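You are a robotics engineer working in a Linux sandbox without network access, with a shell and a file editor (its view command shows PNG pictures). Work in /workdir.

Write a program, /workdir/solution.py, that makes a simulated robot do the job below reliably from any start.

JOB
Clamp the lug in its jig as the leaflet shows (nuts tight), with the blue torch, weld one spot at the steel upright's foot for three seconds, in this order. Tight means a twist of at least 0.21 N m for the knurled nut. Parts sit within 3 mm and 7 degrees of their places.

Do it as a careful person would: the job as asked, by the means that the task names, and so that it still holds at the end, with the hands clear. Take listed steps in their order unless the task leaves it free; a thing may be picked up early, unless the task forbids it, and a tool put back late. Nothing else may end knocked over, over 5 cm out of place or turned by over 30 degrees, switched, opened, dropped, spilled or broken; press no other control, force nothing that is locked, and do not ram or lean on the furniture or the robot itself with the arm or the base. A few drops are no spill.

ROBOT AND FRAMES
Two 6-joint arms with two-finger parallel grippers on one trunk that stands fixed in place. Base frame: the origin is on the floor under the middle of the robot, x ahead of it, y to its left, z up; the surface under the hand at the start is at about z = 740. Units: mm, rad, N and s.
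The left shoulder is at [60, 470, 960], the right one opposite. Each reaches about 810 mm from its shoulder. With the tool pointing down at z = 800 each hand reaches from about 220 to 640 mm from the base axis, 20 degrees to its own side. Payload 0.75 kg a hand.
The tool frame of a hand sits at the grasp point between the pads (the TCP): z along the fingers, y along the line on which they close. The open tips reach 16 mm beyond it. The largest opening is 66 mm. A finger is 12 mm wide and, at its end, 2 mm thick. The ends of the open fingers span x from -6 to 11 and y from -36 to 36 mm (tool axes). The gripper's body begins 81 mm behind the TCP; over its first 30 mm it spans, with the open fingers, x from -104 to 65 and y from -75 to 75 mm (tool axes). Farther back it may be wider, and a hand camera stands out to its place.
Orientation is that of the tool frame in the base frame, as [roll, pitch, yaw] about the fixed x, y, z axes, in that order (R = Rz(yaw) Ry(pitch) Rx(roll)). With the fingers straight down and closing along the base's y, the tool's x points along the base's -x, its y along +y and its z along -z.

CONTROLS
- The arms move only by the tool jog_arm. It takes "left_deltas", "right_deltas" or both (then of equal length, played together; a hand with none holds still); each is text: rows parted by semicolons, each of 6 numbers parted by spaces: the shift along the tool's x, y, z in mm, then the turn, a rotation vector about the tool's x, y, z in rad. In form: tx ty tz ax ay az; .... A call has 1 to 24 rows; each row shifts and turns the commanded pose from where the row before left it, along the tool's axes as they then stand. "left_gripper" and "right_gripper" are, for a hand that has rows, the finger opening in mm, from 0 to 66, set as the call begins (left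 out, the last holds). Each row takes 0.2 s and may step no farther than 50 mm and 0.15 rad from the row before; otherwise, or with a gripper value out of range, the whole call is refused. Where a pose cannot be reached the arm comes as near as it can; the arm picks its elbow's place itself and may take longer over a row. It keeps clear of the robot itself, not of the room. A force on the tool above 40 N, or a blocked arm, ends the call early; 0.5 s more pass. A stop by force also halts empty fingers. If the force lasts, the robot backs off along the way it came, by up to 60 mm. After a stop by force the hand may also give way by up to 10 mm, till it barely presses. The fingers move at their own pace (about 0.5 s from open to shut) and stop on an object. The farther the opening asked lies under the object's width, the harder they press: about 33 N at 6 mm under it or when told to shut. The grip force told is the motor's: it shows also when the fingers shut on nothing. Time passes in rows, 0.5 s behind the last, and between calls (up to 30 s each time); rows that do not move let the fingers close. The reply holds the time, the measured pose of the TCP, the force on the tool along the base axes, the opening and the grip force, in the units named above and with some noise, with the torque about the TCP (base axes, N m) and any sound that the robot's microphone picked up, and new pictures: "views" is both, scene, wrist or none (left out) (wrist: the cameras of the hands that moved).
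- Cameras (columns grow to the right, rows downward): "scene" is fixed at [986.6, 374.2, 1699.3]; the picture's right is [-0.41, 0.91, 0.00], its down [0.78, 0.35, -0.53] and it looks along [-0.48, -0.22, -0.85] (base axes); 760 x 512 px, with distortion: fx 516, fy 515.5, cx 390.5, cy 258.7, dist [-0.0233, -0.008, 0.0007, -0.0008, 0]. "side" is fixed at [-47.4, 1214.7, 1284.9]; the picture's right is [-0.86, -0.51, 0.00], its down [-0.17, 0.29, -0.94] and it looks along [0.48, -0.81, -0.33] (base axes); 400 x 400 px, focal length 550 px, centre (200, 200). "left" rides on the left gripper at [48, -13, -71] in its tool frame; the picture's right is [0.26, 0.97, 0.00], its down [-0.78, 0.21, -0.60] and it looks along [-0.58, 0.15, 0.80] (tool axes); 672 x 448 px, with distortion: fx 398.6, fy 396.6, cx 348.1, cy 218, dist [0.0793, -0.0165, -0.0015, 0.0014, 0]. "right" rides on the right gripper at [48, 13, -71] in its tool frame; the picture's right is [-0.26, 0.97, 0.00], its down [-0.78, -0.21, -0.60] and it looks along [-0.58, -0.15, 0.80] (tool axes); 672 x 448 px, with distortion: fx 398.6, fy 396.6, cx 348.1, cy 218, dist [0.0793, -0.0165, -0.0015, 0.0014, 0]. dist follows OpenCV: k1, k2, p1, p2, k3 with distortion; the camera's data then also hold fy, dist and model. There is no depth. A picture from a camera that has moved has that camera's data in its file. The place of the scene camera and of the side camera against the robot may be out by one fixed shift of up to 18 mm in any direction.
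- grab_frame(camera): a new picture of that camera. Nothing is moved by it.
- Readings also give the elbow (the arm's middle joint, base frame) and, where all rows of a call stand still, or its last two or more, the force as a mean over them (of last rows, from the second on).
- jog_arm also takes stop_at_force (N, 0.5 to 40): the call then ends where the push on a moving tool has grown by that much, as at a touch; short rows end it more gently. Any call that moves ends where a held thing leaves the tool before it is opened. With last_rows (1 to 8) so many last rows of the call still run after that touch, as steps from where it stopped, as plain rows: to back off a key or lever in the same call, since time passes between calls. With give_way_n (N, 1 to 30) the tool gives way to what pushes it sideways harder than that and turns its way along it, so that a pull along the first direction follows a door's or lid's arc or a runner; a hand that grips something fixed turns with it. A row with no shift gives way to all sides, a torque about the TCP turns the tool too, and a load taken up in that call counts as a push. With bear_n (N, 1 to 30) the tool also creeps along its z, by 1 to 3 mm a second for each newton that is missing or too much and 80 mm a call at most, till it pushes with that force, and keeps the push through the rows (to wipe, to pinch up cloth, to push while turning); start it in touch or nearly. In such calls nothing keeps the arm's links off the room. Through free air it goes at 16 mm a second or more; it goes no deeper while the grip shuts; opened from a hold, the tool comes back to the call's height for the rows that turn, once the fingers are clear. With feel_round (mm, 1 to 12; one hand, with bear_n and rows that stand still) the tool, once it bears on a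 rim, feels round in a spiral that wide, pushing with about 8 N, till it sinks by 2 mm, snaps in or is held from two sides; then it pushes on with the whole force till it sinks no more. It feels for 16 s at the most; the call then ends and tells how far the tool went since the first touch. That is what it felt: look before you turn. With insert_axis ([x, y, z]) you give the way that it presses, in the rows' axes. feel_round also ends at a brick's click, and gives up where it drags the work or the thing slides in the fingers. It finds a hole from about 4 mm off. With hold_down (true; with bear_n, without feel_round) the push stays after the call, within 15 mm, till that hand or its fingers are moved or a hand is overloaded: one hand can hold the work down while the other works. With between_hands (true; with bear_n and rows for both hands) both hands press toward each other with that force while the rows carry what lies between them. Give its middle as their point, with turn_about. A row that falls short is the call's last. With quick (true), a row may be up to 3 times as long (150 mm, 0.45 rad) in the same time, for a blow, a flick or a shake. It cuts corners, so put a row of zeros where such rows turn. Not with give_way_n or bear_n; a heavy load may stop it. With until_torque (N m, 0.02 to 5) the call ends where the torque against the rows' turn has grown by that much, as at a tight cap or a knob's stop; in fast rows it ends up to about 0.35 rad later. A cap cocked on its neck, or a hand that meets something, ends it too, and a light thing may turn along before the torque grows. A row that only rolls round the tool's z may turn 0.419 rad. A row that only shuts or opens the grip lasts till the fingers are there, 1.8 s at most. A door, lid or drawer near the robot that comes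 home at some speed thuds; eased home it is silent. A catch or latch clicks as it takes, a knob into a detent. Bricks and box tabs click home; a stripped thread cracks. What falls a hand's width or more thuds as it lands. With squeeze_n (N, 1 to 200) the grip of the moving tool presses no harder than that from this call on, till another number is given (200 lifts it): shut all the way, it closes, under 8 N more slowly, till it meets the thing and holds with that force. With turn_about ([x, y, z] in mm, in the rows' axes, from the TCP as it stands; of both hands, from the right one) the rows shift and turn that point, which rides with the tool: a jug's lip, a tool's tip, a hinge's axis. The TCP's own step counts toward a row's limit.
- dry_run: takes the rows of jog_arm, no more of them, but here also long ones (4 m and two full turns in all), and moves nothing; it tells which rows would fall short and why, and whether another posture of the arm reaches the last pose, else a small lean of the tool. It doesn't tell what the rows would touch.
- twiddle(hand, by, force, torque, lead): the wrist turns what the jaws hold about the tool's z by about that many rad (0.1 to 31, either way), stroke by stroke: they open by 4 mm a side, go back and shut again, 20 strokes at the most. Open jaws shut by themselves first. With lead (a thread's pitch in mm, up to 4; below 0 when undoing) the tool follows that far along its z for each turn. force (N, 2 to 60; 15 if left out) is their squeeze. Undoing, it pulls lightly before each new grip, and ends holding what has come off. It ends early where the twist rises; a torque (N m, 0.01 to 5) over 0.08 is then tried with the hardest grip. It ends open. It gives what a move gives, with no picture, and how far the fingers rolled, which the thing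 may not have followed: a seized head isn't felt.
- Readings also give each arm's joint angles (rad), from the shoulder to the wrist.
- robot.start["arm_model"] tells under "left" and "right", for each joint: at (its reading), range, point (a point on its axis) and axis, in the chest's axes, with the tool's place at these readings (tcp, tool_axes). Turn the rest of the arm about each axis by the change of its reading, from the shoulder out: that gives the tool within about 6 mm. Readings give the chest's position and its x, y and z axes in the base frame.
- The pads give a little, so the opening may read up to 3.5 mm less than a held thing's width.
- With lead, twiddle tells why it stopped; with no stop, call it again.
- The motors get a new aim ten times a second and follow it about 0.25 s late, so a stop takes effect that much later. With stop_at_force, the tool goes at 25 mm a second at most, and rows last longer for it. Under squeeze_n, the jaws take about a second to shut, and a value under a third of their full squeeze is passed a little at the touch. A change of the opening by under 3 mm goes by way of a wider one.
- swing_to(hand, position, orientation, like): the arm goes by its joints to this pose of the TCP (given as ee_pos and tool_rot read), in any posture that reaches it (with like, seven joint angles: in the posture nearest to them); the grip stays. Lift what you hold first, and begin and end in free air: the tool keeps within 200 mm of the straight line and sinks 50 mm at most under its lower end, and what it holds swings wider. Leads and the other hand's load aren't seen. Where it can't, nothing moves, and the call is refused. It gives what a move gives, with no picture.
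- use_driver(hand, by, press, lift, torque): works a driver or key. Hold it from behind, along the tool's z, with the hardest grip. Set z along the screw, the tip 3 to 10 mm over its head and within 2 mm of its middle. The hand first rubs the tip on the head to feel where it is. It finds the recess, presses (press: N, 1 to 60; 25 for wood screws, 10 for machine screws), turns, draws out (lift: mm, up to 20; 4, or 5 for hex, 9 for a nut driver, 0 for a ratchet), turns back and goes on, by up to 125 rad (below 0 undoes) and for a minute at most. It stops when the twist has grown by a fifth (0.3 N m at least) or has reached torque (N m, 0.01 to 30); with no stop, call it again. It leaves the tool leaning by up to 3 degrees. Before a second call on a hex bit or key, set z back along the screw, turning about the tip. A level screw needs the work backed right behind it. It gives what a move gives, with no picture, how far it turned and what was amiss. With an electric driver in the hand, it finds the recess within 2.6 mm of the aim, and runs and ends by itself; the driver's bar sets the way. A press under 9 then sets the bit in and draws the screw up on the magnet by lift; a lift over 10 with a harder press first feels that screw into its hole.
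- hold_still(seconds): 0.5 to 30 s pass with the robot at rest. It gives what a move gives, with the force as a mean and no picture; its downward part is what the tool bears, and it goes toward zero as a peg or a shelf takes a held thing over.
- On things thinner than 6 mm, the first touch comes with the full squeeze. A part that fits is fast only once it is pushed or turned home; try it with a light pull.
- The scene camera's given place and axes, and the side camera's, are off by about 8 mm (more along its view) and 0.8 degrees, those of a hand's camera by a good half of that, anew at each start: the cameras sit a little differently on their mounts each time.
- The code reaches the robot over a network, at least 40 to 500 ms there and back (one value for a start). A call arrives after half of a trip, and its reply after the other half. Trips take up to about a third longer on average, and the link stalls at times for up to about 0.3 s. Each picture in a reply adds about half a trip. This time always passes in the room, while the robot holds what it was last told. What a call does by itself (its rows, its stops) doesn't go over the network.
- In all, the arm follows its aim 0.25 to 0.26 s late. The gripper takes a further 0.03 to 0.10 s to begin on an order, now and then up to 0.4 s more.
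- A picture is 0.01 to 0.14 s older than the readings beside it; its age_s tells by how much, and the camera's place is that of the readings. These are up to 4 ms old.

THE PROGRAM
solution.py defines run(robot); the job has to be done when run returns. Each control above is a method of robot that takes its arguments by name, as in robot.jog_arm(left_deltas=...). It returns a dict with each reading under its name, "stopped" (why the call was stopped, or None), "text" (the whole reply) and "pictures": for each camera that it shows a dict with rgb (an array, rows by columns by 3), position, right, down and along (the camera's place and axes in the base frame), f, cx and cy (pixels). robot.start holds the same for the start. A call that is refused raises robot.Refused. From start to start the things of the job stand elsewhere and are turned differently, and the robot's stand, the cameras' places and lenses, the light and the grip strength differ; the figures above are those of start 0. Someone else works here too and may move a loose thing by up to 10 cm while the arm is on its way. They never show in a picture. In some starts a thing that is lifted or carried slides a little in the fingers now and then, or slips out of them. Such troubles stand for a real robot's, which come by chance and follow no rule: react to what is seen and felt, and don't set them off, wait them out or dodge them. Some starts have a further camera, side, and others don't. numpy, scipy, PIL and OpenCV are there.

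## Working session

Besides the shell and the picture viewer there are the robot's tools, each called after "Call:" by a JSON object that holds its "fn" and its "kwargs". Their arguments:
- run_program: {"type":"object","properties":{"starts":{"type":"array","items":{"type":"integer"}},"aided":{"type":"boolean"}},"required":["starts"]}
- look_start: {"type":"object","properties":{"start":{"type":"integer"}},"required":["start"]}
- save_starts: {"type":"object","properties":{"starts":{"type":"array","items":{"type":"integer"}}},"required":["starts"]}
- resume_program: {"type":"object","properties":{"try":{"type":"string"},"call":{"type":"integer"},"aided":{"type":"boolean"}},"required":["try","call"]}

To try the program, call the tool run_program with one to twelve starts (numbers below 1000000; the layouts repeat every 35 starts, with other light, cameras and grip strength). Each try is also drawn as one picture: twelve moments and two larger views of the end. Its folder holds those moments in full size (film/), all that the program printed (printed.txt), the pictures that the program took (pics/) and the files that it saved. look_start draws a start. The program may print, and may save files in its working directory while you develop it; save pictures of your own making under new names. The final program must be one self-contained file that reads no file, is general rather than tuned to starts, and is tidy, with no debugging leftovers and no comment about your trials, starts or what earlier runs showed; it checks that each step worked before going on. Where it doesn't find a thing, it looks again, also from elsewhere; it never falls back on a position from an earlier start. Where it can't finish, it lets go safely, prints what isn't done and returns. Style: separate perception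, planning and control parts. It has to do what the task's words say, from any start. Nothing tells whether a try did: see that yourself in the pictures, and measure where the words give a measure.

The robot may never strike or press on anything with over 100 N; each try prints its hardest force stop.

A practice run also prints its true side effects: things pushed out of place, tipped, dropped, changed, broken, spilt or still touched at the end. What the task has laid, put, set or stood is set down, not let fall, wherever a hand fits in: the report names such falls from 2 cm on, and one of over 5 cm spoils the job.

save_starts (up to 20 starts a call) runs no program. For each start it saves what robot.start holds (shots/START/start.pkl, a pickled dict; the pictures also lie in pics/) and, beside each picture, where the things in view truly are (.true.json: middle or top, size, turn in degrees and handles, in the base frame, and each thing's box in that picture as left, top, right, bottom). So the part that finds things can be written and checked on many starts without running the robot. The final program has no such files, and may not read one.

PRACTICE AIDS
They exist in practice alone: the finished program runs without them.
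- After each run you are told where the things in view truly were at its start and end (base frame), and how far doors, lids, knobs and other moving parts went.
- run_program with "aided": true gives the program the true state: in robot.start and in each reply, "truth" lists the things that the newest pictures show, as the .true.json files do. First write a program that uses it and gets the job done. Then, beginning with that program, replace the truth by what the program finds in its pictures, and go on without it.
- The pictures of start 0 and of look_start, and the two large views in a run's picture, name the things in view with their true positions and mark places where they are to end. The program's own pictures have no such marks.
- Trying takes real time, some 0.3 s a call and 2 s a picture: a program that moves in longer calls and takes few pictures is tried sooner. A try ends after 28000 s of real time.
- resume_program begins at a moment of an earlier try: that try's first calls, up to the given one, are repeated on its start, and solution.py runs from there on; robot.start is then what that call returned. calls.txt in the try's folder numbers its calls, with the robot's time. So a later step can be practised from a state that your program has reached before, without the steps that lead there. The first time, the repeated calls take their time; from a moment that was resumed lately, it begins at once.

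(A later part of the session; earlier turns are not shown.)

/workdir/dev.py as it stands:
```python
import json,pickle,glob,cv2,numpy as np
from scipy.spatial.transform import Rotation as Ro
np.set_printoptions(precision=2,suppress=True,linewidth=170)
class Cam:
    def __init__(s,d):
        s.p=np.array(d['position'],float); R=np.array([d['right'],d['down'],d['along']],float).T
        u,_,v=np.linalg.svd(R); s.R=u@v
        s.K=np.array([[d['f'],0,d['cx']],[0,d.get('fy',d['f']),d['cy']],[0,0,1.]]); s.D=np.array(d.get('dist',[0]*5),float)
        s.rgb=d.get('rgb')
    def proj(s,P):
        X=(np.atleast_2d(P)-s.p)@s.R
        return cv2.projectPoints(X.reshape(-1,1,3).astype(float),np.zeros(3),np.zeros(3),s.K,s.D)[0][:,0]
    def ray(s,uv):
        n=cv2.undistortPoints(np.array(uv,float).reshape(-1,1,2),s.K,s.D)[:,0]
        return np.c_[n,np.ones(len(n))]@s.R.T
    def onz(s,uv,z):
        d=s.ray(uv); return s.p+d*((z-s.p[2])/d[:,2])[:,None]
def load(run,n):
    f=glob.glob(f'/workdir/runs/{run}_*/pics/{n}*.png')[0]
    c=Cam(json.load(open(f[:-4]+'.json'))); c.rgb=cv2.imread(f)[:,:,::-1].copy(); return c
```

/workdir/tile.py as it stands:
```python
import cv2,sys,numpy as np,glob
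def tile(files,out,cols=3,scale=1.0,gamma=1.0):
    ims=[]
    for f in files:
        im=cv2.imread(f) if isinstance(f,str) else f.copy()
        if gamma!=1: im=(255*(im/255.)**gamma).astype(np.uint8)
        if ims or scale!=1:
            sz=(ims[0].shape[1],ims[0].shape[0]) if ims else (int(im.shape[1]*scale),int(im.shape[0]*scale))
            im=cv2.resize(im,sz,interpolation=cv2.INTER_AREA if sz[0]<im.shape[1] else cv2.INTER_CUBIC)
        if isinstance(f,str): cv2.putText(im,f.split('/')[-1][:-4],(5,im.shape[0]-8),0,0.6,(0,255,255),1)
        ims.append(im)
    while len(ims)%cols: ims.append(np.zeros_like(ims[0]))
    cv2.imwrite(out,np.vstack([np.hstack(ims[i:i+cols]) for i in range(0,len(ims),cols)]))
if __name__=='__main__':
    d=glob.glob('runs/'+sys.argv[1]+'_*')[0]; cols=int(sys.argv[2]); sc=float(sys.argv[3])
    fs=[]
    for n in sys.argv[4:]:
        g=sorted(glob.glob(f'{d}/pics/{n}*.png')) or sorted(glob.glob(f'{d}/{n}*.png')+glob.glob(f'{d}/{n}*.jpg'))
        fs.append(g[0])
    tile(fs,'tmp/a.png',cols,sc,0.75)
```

View /workdir/tmp/a.png

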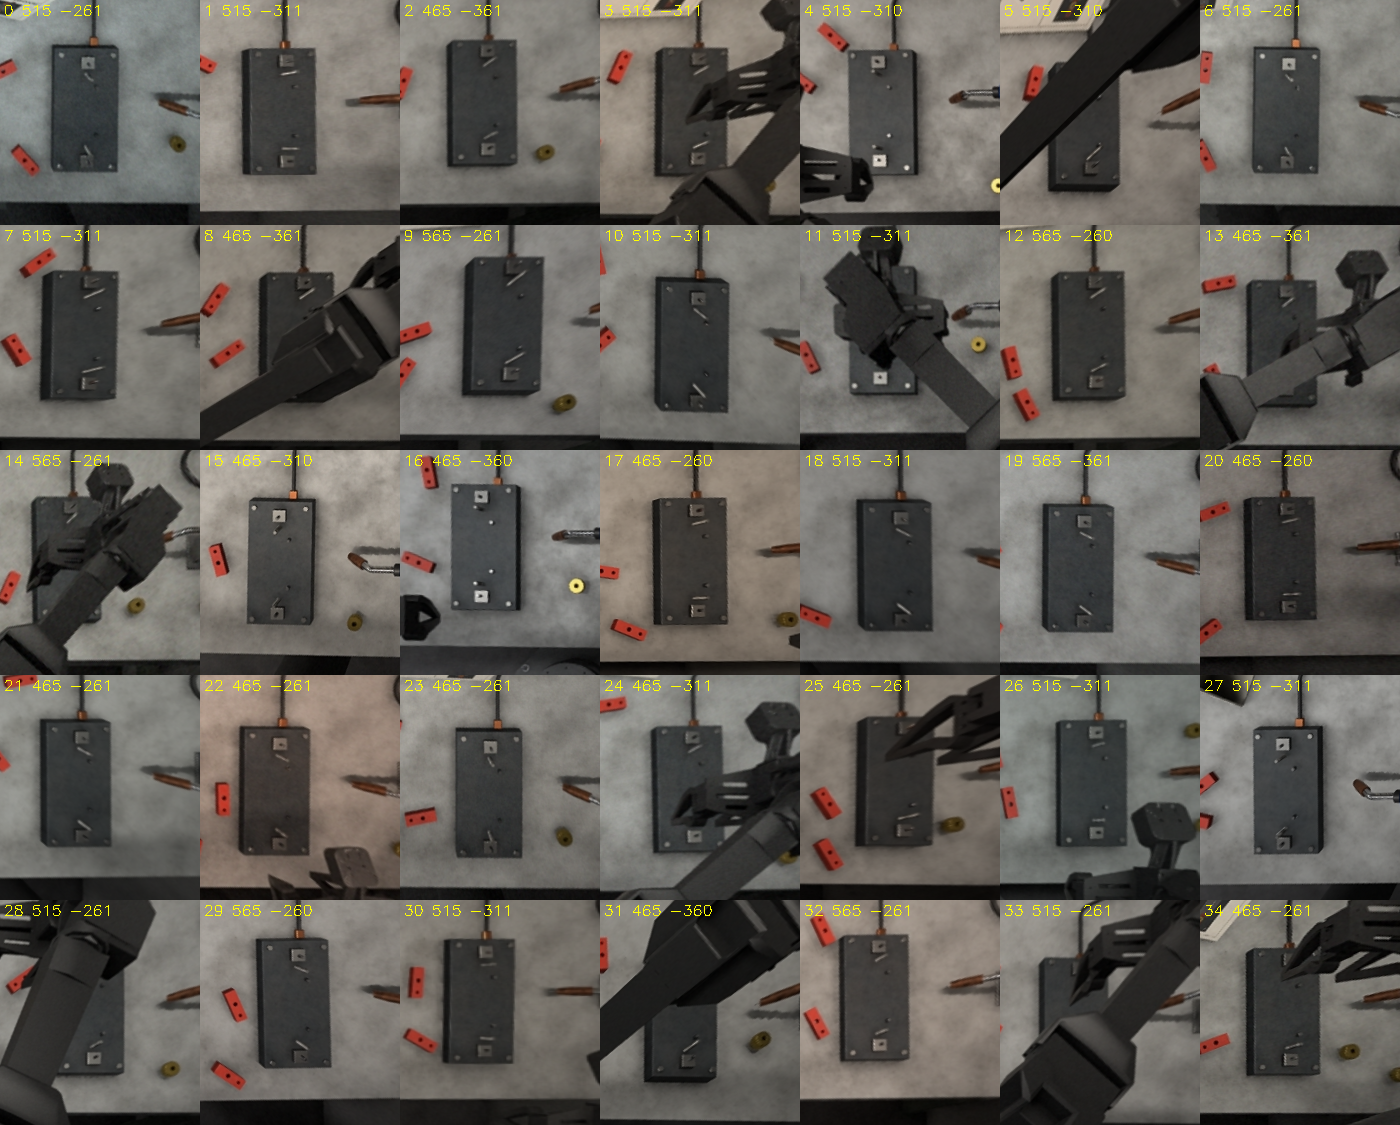

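```bash
cd /workdir; mkdir -p src exp
cat > src/kin0.py <<'E'
import numpy as np, cv2, time
from scipy.spatial.transform import Rotation
def rot(v): return cv2.Rodrigues(np.asarray(v,float))[0]
def rotvec(R): return Rotation.from_matrix(R).as_rotvec()
def Rx(d): return rot([np.radians(d),0,0])
def Ry(d): return rot([0,np.radians(d),0])
def Rz(d): return rot([0,0,np.radians(d)])
def pose(p=(0,0,0),R=None):
    T=np.eye(4); T[:3,3]=p
    if R is not None: T[:3,:3]=R
    return T
def inv(T): return pose(-T[:3,:3].T@T[:3,3],T[:3,:3].T)
DOWN=np.diag([-1.,1,-1])
def lean(az,tilt,flip=False):
    return Rz(az)@Ry(-tilt)@DOWN@Rz(180*flip)
L1,L2,L3=305.9,300.0,199.7
class Kin:
    def __init__(s,hand): s.S=np.array([60,470 if hand=='left' else -470,960.])
    def fk(s,q):
        d=np.degrees(q); A=Rz(d[0])@Ry(d[1]); B=A@Ry(d[2]); C=B@Rz(d[3])@Ry(d[4])@Rz(d[5])
        return pose(s.S+A[:,2]*L1+B[:,2]*L2+C[:,2]*L3,C)
    def ik(s,T,check=True):
        w=T[:3,3]-T[:3,2]*L3-s.S; az=np.arctan2(w[1],w[0]); D=np.linalg.norm(w)
        c=(D*D-L1*L1-L2*L2)/(2*L1*L2)
        if c>0.9995 and check: return None
        b=np.arccos(min(c,1)); a=np.arctan2(np.hypot(w[0],w[1]),w[2])-np.arctan2(L2*np.sin(b),L1+L2*np.cos(b))
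        M=(Rz(np.degrees(az))@Ry(np.degrees(a+b))).T@T[:3,:3]
        q=np.array([az,a,b,np.arctan2(M[1,2],M[0,2]),np.arccos(M[2,2]),np.arctan2(M[2,1],-M[2,0])])
        if check and (a>1.41 or q[4]>2.18 or abs(q[3])>3.0 or abs(q[5])>3.03): return None
        return q
class Rec:
    def __init__(s,robot): s.r=robot; s.log=[]; s.start=robot.start; s.Refused=robot.Refused; s.last=robot.start; s.add('start',{},robot.start)
    def add(s,n,k,r):
        r=dict(r); r['pictures']={c:{a:b for a,b in p.items() if a!='rgb'} for c,p in r.get('pictures',{}).items()}
        s.log.append(dict(name=n,args=k,reply=r))
    def __getattr__(s,n):
        def f(**k):
            r=getattr(s.r,n)(**k); s.add(n,k,r)
            if 'left_ee_pos' in r: s.last=r
            return r
        return f
    def save(s):
        import pickle; pickle.dump(s.log,open('log.pkl','wb'))
class Arm:
    def __init__(s,robot,hand): s.r=robot; s.h=hand; s.k=Kin(hand); s.C=s.read()
    def read(s): return pose(s.r.last[s.h+'_ee_pos'],Rotation.from_euler('xyz',s.r.last[s.h+'_tool_rot']).as_matrix())
    def play(s,Ts,gap=None,tag=None,**k):
        for i in range(0,len(Ts),24):
            rows=[]
            for T in Ts[i:i+24]:
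                D=inv(s.C)@T; rows.append(np.r_[D[:3,3],rotvec(D[:3,:3])]); s.C=T
            kk=dict(k)
            if i+24<len(Ts): kk.pop('views',None)
            if gap is not None: kk[s.h+'_gripper']=gap
            r=s.r.jog_arm(**{s.h+'_deltas':';'.join(' '.join('%.5f'%v for v in x) for x in rows)},**kk)
            s.r.log[-1].update(C=s.C,hand=s.h,tag=tag)
            if r['stopped']: print('STOP',r['stopped']); s.C=s.read(); break
        return r
    def goq(s,q,still=1,**k):
        q0=s.k.ik(s.C,False); n=1
        while True:
            Ts=[s.k.fk(q0+(q-q0)*(i/n)) for i in range(n+1)]
            if all(np.linalg.norm((a-b)[:3,3])<35 and np.linalg.norm(rotvec(a[:3,:3].T@b[:3,:3]))<0.14 for a,b in zip(Ts,Ts[1:])) and abs(q-q0).max()/n<0.2: break
            n+=1
        return s.play(Ts[1:]+Ts[-1:]*still,**k)
    def go(s,p,R,**k):
        q=s.k.ik(pose(p,R))
        if q is None: print('UNREACHABLE',s.h,p); return
        return s.goq(q,**k)
E
cat > exp/e2.py <<'E'
def run(robot):
    np.set_printoptions(precision=2,suppress=True)
    r=Rec(robot); L=Arm(r,'left'); R=Arm(r,'right'); W=dict(views='wrist')
    try:
        # the right camera looks at the left gripper
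        R.go([300,-200,1000],lean(90,54),gap=66)
        L.go([300,70,900],lean(0,0))
        R.go([300,-130,970],lean(80,54),**W)
        L.go([300,70,900],lean(-90,0)); r.grab_frame(camera='right')
        L.go([300,70,900],lean(-180,0),gap=30); r.grab_frame(camera='right')
        L.go([300,-60,950],lean(-180,0),gap=30); r.grab_frame(camera='right')
        L.go([300,-60,950],lean(-90,0),gap=30); r.grab_frame(camera='right')
        L.go([300,-60,950],lean(-45,0),gap=30); r.grab_frame(camera='right')
        L.go([300,-60,950],lean(0,0),gap=30); r.grab_frame(camera='right')
        L.go([330,200,950],lean(0,0))
        R.go([330,-300,950],lean(30,0))
        for g in (66,45,25,8,0): L.go([330,280,860],lean(0,0),gap=g,still=4,**W)
        L.go([330,100,900],lean(0,0),gap=66)
        J=np.array([445,20,0])
        L.go(J+[-150,0,930],lean(0,0),**W)
        L.go(J+[-110,0,830],lean(0,20),**W)
        L.go(J+[-70,50,800],lean(-90,30),**W)
        L.go(J+[0,100,850],lean(-90,0),**W)
        L.go(J+[70,50,800],lean(-90,35),**W)
        L.go(J+[0,40,900],lean(-90,35))
        L.go(J+[0,0,900],lean(-90,35,True),**W)
        L.go(J+[70,0,830],lean(-90,40,True),**W)
        L.go(J+[-70,0,830],lean(-90,35,True),**W)
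        L.go(J+[-70,0,830],lean(-90,10,True),**W)
        L.go(J+[-70,30,900],lean(-45,10))
        L.go(J+[0,0,900],lean(0,35,True),**W)
        L.go(J+[-70,0,830],lean(0,35,True),**W)
        L.go(J+[70,0,840],lean(0,40,True),**W)
        # friction of each joint
        q0=L.k.ik(pose(J+[30,-20,840],lean(0,40,True)))
        L.goq(q0)
        for j in range(6):
            for v in [4,8,12,16,20,16,12,8,6,4,2,0,-2,-4,-8,-4,0,2,4,6,8,10,12,0]:
                q=q0.copy(); q[j]+=v/1000; L.goq(q,still=0,tag=('j',j,v))
        L.go([400,200,950],lean(0,0))
        L.go([560,200,860],lean(0,30),**W)
        L.go([600,200,860],lean(0,30),**W)
        L.go([600,330,880],lean(0,25),**W)
        L.go([650,300,960],lean(0,30),**W)
    finally: r.save()
E
cat src/kin0.py exp/e2.py > solution.py; python3 - <<'E'
import sys; sys.path.insert(0,'src')
from kin0 import *
import pickle
st,log=pickle.load(open('runs/004_start0/log.pkl','rb'))
for n,k,r in log[-22::2]:
  for h in('left','right'):
    if h+'_deltas' in k:
        T=pose(r[h+'_ee_pos'],Rotation.from_euler('xyz',r[h+'_tool_rot']).as_matrix()); print(h,Kin(h).ik(T,False).round(3),r[h+'_joint angles'], (inv(T)@np.r_[r['pictures'][h]['position'],1]).round(1))
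print(log[50][2]['text'][-400:])
print(np.abs(cv2.imread('runs/004_start0/pics/083_right.png')[:,:,::-1].astype(int)-log[-1][2]['pictures']['right']['rgb']).max())
E
```

```text
left [-1.051  0.928  0.613  0.007  1.598 -1.047] [1.051, 0.733, 0.0, 0.808, -0.007, 1.6, 1.047] [ 47.3 -13.2 -70.4   1. ]
left [-9.000e-01  1.394e+00  7.100e-02 -1.000e-03  1.661e+00 -9.090e-01] [0.899, 1.208, 0.0, 0.246, 0.002, 1.672, 0.908] [ 46.9 -13.1 -70.5   1. ]
left [-0.899  1.373  0.106 -0.018  1.651 -0.899] [0.899, 1.197, 0.0, 0.262, 0.019, 1.672, 0.899] [ 47.  -13.5 -70.4   1. ]
left [-0.832  1.331  0.208 -0.004  1.634  0.739] [0.831, 1.133, 0.0, 0.407, 0.003, 1.634, -0.74] [ 47.7 -12.  -70.6   1. ]
left [-8.370e-01  1.393e+00  7.500e-02 -1.000e-03  1.621e+00  7.260e-01] [0.838, 1.21, 0.0, 0.248, 0.0, 1.634, -0.726] [ 47.4 -12.  -70.4   1. ]
left [-0.788  0.832  1.387 -0.004  0.941 -1.546] [0.789, 0.635, 0.0, 1.583, 0.005, 0.941, 1.546] [ 47.9 -13.5 -70.9   1. ]
left [-0.085  0.497  1.652 -0.012  0.998  0.499] [0.084, 0.3, 0.0, 1.847, 0.012, 1.0, -0.497] [ 47.  -12.8 -70.6   1. ]
left [-0.188  0.92   1.156  0.213  1.648  0.327] [0.187, 0.724, 0.0, 1.353, -0.213, 1.648, -0.326] [ 46.8 -12.5 -71.    1. ]
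left [-2.800e-01  7.360e-01  1.314e+00 -1.000e-03  1.091e+00 -1.263e+00] [0.281, 0.539, 0.0, 1.51, 0.002, 1.091, 1.262] [ 48.3 -13.6 -70.5   1. ]
right [0.676 0.821 1.336 0.002 0.989 0.68 ] [0.675, 0.625, 0.0, 1.532, 0.002, 0.988, 0.679] [ 48.   12.8 -70.3   1. ]
right [0.369 1.159 0.277 0.22  2.174 0.44 ] [0.368, 0.965, 0.0, 0.469, 0.22, 2.175, 0.44] [ 47.7  12.6 -70.5   1. ]
 [3.138, -0.005, 3.142]
right_force: [3.0, 1.8, 0.9]
right_moment: [-0.04, 0.05, -0.03]
right_finger_gap: 65.9
right_finger_force: 0.1
right_joint angles: [0.538, -0.218, 0.0, 2.087, 0.007, 1.276, 0.534]
right_elbow: [54.0, -473.9, 1265.9]
left joints allow a turn about the tool's z of: [3.84, -2.094]
chest position: [0.2, 0.0, 959.9]
chest axes: [[1.0, 0.0, 0.0], [0.0, 1.0, 0.0], [0.0, 0.0, 1.0]]
0
```

Call:
{"fn": "run_program", "kwargs": {"starts": [17,25], "aided": true}}

```text
start 17: the program ran to its end; ended at 194 s after 184 calls; force stops 0; side effects: none; picture: runs/005_start17/film.png
truly, at the start (base frame, mm): slotted plate middle [457.0, 350.0, 764.0], turned -67.0 degrees; steel upright middle [521.0, 442.0, 785.0], turned 23.0 degrees; gusset middle [545.0, 387.0, 771.0], turned -67.0 degrees; strap clamp middle [310.0, 138.0, 746.0], turned -113.0 degrees; gusset middle [568.0, 332.0, 771.0], turned -67.0 degrees; strap clamp middle [427.0, 191.0, 746.0], turned -99.0 degrees; knurled nut middle [329.0, -168.0, 749.0], turned 115.0 degrees; knurled nut middle [342.0, -290.0, 749.0], turned -162.0 degrees; blue torch middle [465.0, -260.0, 796.0], turned -90.0 degrees; blue torch trigger middle [465.0, -260.0, 835.0], slid to -0.0 (shut 0.0, open 5.0); slotted board middle [503.0, 369.0, 750.0], turned -67.0 degrees
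truly, at the end (base frame, mm): slotted plate middle [457.0, 350.0, 764.0], turned -67.0 degrees; steel upright middle [521.0, 442.0, 785.0], turned 23.0 degrees; gusset middle [545.0, 387.0, 771.0], turned -67.0 degrees; strap clamp middle [310.0, 138.0, 746.0], turned -113.0 degrees; gusset middle [568.0, 332.0, 771.0], turned -67.0 degrees; strap clamp middle [427.0, 191.0, 746.0], turned -99.0 degrees; knurled nut middle [329.0, -168.0, 749.0], turned 115.0 degrees; knurled nut middle [342.0, -290.0, 749.0], turned -162.0 degrees; blue torch middle [465.0, -260.0, 796.0], turned -90.0 degrees; blue torch trigger middle [465.0, -260.0, 835.0], slid to -0.0 (shut 0.0, open 5.0); leaflet middle [822.0, 255.0, 873.0], turned -100.0 degrees; slotted board middle [503.0, 369.0, 750.0], turned -67.0 degrees; blue torch hose middle [620.0, -411.0, 756.0]
truly, parts that move: blue torch trigger slides from 0 (shut) to 5 (open) mm: -0 at the start, -0 to -0 on the way, -0 at the end
UNREACHABLE left [300, -60, 950]
UNREACHABLE left [300, -60, 950]
UNREACHABLE left [300, -60, 950]
UNREACHABLE left [300, -60, 950]

start 25: the program ran to its end; ended at 260 s after 184 calls; force stops 0; side effects: none; picture: runs/005_start25/film.png
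truly, at the start (base frame, mm): slotted plate middle [455.0, 449.0, 764.0], turned -123.0 degrees; steel upright middle [568.0, 448.0, 785.0], turned -33.0 degrees; gusset middle [536.0, 397.0, 771.0], turned -123.0 degrees; strap clamp middle [303.0, 144.0, 746.0], turned -148.0 degrees; gusset middle [503.0, 346.0, 771.0], turned -123.0 degrees; strap clamp middle [405.0, 150.0, 746.0], turned 34.0 degrees; knurled nut middle [362.0, -95.0, 749.0], turned -23.0 degrees; knurled nut middle [324.0, -238.0, 749.0], turned -14.0 degrees; blue torch middle [465.0, -261.0, 796.0], turned -90.0 degrees; slotted board middle [497.0, 422.0, 750.0], turned -123.0 degrees; blue torch trigger middle [465.0, -260.0, 835.0], slid to -0.0 (shut 0.0, open 5.0)
truly, at the end (base frame, mm): slotted plate middle [455.0, 449.0, 764.0], turned -123.0 degrees; steel upright middle [568.0, 448.0, 785.0], turned -33.0 degrees; gusset middle [536.0, 397.0, 771.0], turned -123.0 degrees; strap clamp middle [303.0, 144.0, 746.0], turned -148.0 degrees; gusset middle [503.0, 346.0, 771.0], turned -123.0 degrees; strap clamp middle [405.0, 150.0, 746.0], turned 34.0 degrees; knurled nut middle [362.0, -95.0, 749.0], turned -23.0 degrees; knurled nut middle [324.0, -238.0, 749.0], turned -14.0 degrees; blue torch middle [465.0, -261.0, 796.0], turned -90.0 degrees; blue torch trigger middle [465.0, -260.0, 835.0], slid to -0.0 (shut 0.0, open 5.0); leaflet middle [830.0, 266.0, 873.0], turned -83.0 degrees; slotted board middle [497.0, 422.0, 750.0], turned -123.0 degrees; blue torch hose middle [619.0, -411.0, 756.0]
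truly, parts that move: blue torch trigger slides from 0 (shut) to 5 (open) mm: -0 at the start, -0 to -0 on the way, -0 at the end
UNREACHABLE left [300, -60, 950]
UNREACHABLE left [300, -60, 950]
UNREACHABLE left [300, -60, 950]
UNREACHABLE left [300, -60, 950]
```

```bash
cd /workdir; ls runs; ls runs/005*/pics/*.png | xargs -n1 basename | tr '\n' ' '
```

```text
003_start9
004_start0
005_start17
005_start25
000_left.png 000_right.png 000_scene.png 000_side.png 004_right.png 006_right.png 009_right.png 010_right.png 011_right.png 012_right.png 013_right.png 017_left.png 019_left.png 020_left.png 021_left.png 023_left.png 025_left.png 026_left.png 028_left.png 029_left.png 031_left.png 033_left.png 035_left.png 036_left.png 037_left.png 040_left.png 041_left.png 043_left.png 208_left.png 209_left.png 210_left.png 212_left.png 000_left.png 000_right.png 000_scene.png 000_side.png 004_right.png 007_right.png 009_right.png 010_right.png 012_right.png 013_right.png 014_right.png 018_left.png 020_left.png 021_left.png 022_left.png 024_left.png 026_left.png 028_left.png 029_left.png 031_left.png 032_left.png 035_left.png 037_left.png 038_left.png 039_left.png 042_left.png 044_left.png 045_left.png 213_left.png 214_left.png 216_left.png 217_left.png 
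```

```bash
cd /workdir; sed -i "s#glob.glob('runs/'+sys.argv\[1\]+'_\*')\[0\]#sorted(glob.glob('runs/'+sys.argv[1].replace(':','_start')+('' if ':' in sys.argv[1] else '_*')))[0]#" tile.py; python3 tile.py 005:17 3 0.9 004 006 009 017 020 023 208 209 210; cp tmp/a.png tmp/b.png;  python3 tile.py 005:17 3 0.9 025 026 028 029 031 033 035 036 037 040 041 043
cat >> dev.py <<'E'
import sys; sys.path.insert(0,'/workdir/src')
def rundir(run): return sorted(glob.glob('/workdir/runs/'+run.replace(':','_start')+('' if ':' in run else '_*')))[0]
def loadlog(run):
    d=rundir(run); log=pickle.load(open(d+'/log.pkl','rb'))
    files={c:sorted(glob.glob(f'{d}/pics/*_{c}.png'),key=lambda f:int(f.split('/')[-1].split('_')[0])) for c in('left','right','scene','side')}
    for e in log:
        for c,p in e['reply']['pictures'].items():
            p['file']=files[c].pop(0)
    return log
def load(run,n):
    f=sorted(glob.glob(f'{rundir(run)}/pics/{n}*.png'))[0]
    c=Cam(json.load(open(f[:-4]+'.json'))); c.rgb=cv2.imread(f)[:,:,::-1].copy(); return c
E
python3 - <<'E'
from dev import *
from kin0 import *
np.set_printoptions(precision=1,linewidth=200)
for run in('005:17','005:25'):
    log=loadlog(run); k=Kin('left'); D={}
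    for e in log:
        if e.get('tag'):
            r=e['reply'];T=pose(r['left_ee_pos'],Rotation.from_euler('xyz',r['left_tool_rot']).as_matrix())
            D.setdefault(e['tag'][1],[]).append((e['tag'][2],k.ik(T,False),k.ik(e['C'],False)))
    q0=D[0][-1][2]; print(q0*1000)
    print(np.array([x[0] for x in D[0]],float))
    for j in D:
        print(np.array([(x[1]-q0)[j]*1000 for x in D[j]]),' others sd',np.array([(x[1]-q0)*1000 for x in D[j]]).std(0))
E
```

```text
[-1023.2  1088.4   854.1   747.3   939.7  1742.8]
[ 4.  8. 12. 16. 20. 16. 12.  8.  6.  4.  2.  0. -2. -4. -8. -4.  0.  2.  4.  6.  8. 10. 12.  0.]
[ 1.4  1.4  7.1  9.3 16.2 16.4 16.4 12.8 11.5 10.6  7.1  6.   4.5  1.8 -1.5 -2.2 -1.1 -1.7 -1.9  1.2  2.9  6.4  7.6  6.9]  others sd [5.9 1.2 2.7 2.5 3.4 1.5]
[15.  16.  14.9 15.7 18.6 19.  18.  19.3 19.2 18.6 18.4 18.4 18.4 18.6 17.8 17.9 19.  18.2 17.6 18.3 17.9 17.7 19.2 20. ]  others sd [1.  1.3 4.3 2.9 4.3 2.4]
[ -5.5  -0.3  -2.6   2.2   6.3   8.4  12.2   7.1  -0.8  -5.6  -9.6 -10.2  -8.4  -9.4 -13.9 -10.7 -10.4  -9.7  -9.3  -9.3  -3.7  -3.7  -1.2 -11.6]  others sd [0.5 0.8 7.  1.6 3.2 2.4]
[-7.  -4.   7.8  8.  11.5 15.4 14.  12.6 12.6  9.8  9.6 -6.2 -5.9 -6.1 -8.8 -8.8 -5.5 -8.4 -4.4 -7.9 -6.5 -6.7  5.9 -0.1]  others sd [0.3 0.8 2.7 8.7 3.2 3. ]
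[ 4.  10.1 18.5 18.9 19.3 25.  21.9 11.6 10.4 10.9 11.3  8.5  8.5  8.5  0.2  1.8  2.   3.  12.1 12.1 12.3 12.6 20.2  9.9]  others sd [0.2 0.8 3.  1.9 6.5 1.5]
[ 3.3  6.6  6.5  9.4 13.3 13.5 13.2  9.1  9.4  9.4  9.6 10.1  9.1  9.   7.8  8.4  7.4  4.5  1.8  2.4  5.8  5.5  7.4  6.7]  others sd [0.2 0.7 2.1 2.3 3.3 3.1]
[-1023.2  1088.4   854.1   747.3   939.7  1742.8]
[ 4.  8. 12. 16. 20. 16. 12.  8.  6.  4.  2.  0. -2. -4. -8. -4.  0.  2.  4.  6.  8. 10. 12.  0.]
[-0.8  0.9  5.4 11.4 13.3 14.4 14.5 14.1 13.3  9.8  9.2  8.   8.3  5.1  1.2  0.9  1.2  1.5  0.7  1.3  1.6  3.4  6.1  6.5]  others sd [5.1 1.4 3.6 2.6 3.8 3.1]
[18.3 19.1 18.5 20.9 21.3 20.5 21.5 21.2 21.  21.7 21.2 21.1 20.3 20.6 19.5 19.3 19.9 19.9 19.9 18.  18.7 17.7 19.6 19.9]  others sd [1.  1.1 3.4 3.5 3.7 3.4]
[-2.8  0.9  3.6 13.4 16.4 14.  10.2  8.7  9.4  9.6  6.4  4.1 -2.2 -4.  -4.6 -3.7 -5.3 -2.7 -2.3 -2.3  0.9  1.2  0.1 -3.9]  others sd [0.4 1.2 6.5 3.7 3.2 3.4]
[ 2.9 12.2 13.6 13.1 25.7 21.3 21.3 19.1 19.1  5.6  5.4  5.3  5.5  0.1  1.7  1.9  1.8  1.8  6.   6.   5.8  9.3  9.5  6.2]  others sd [0.3 0.7 1.7 7.2 2.5 2.2]
[ 9.6 12.2 15.6 15.7 23.1 23.6 18.5 17.7 18.1 18.8  5.3  5.2  4.7  4.5  3.4  3.3  7.5  7.5  7.5  7.  21.9 19.6 17.2  9.9]  others sd [0.2 0.8 2.1 2.2 6.7 2.1]
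[ 7.5 14.8 15.2 16.1 19.9 20.6 15.9 12.5 12.3 12.3  9.4  8.   8.   7.2  7.2  7.2  7.   7.   5.   5.6  5.4  9.3  9.3  9.4]  others sd [0.2 0.6 1.4 2.2 2.7 4.4]
```

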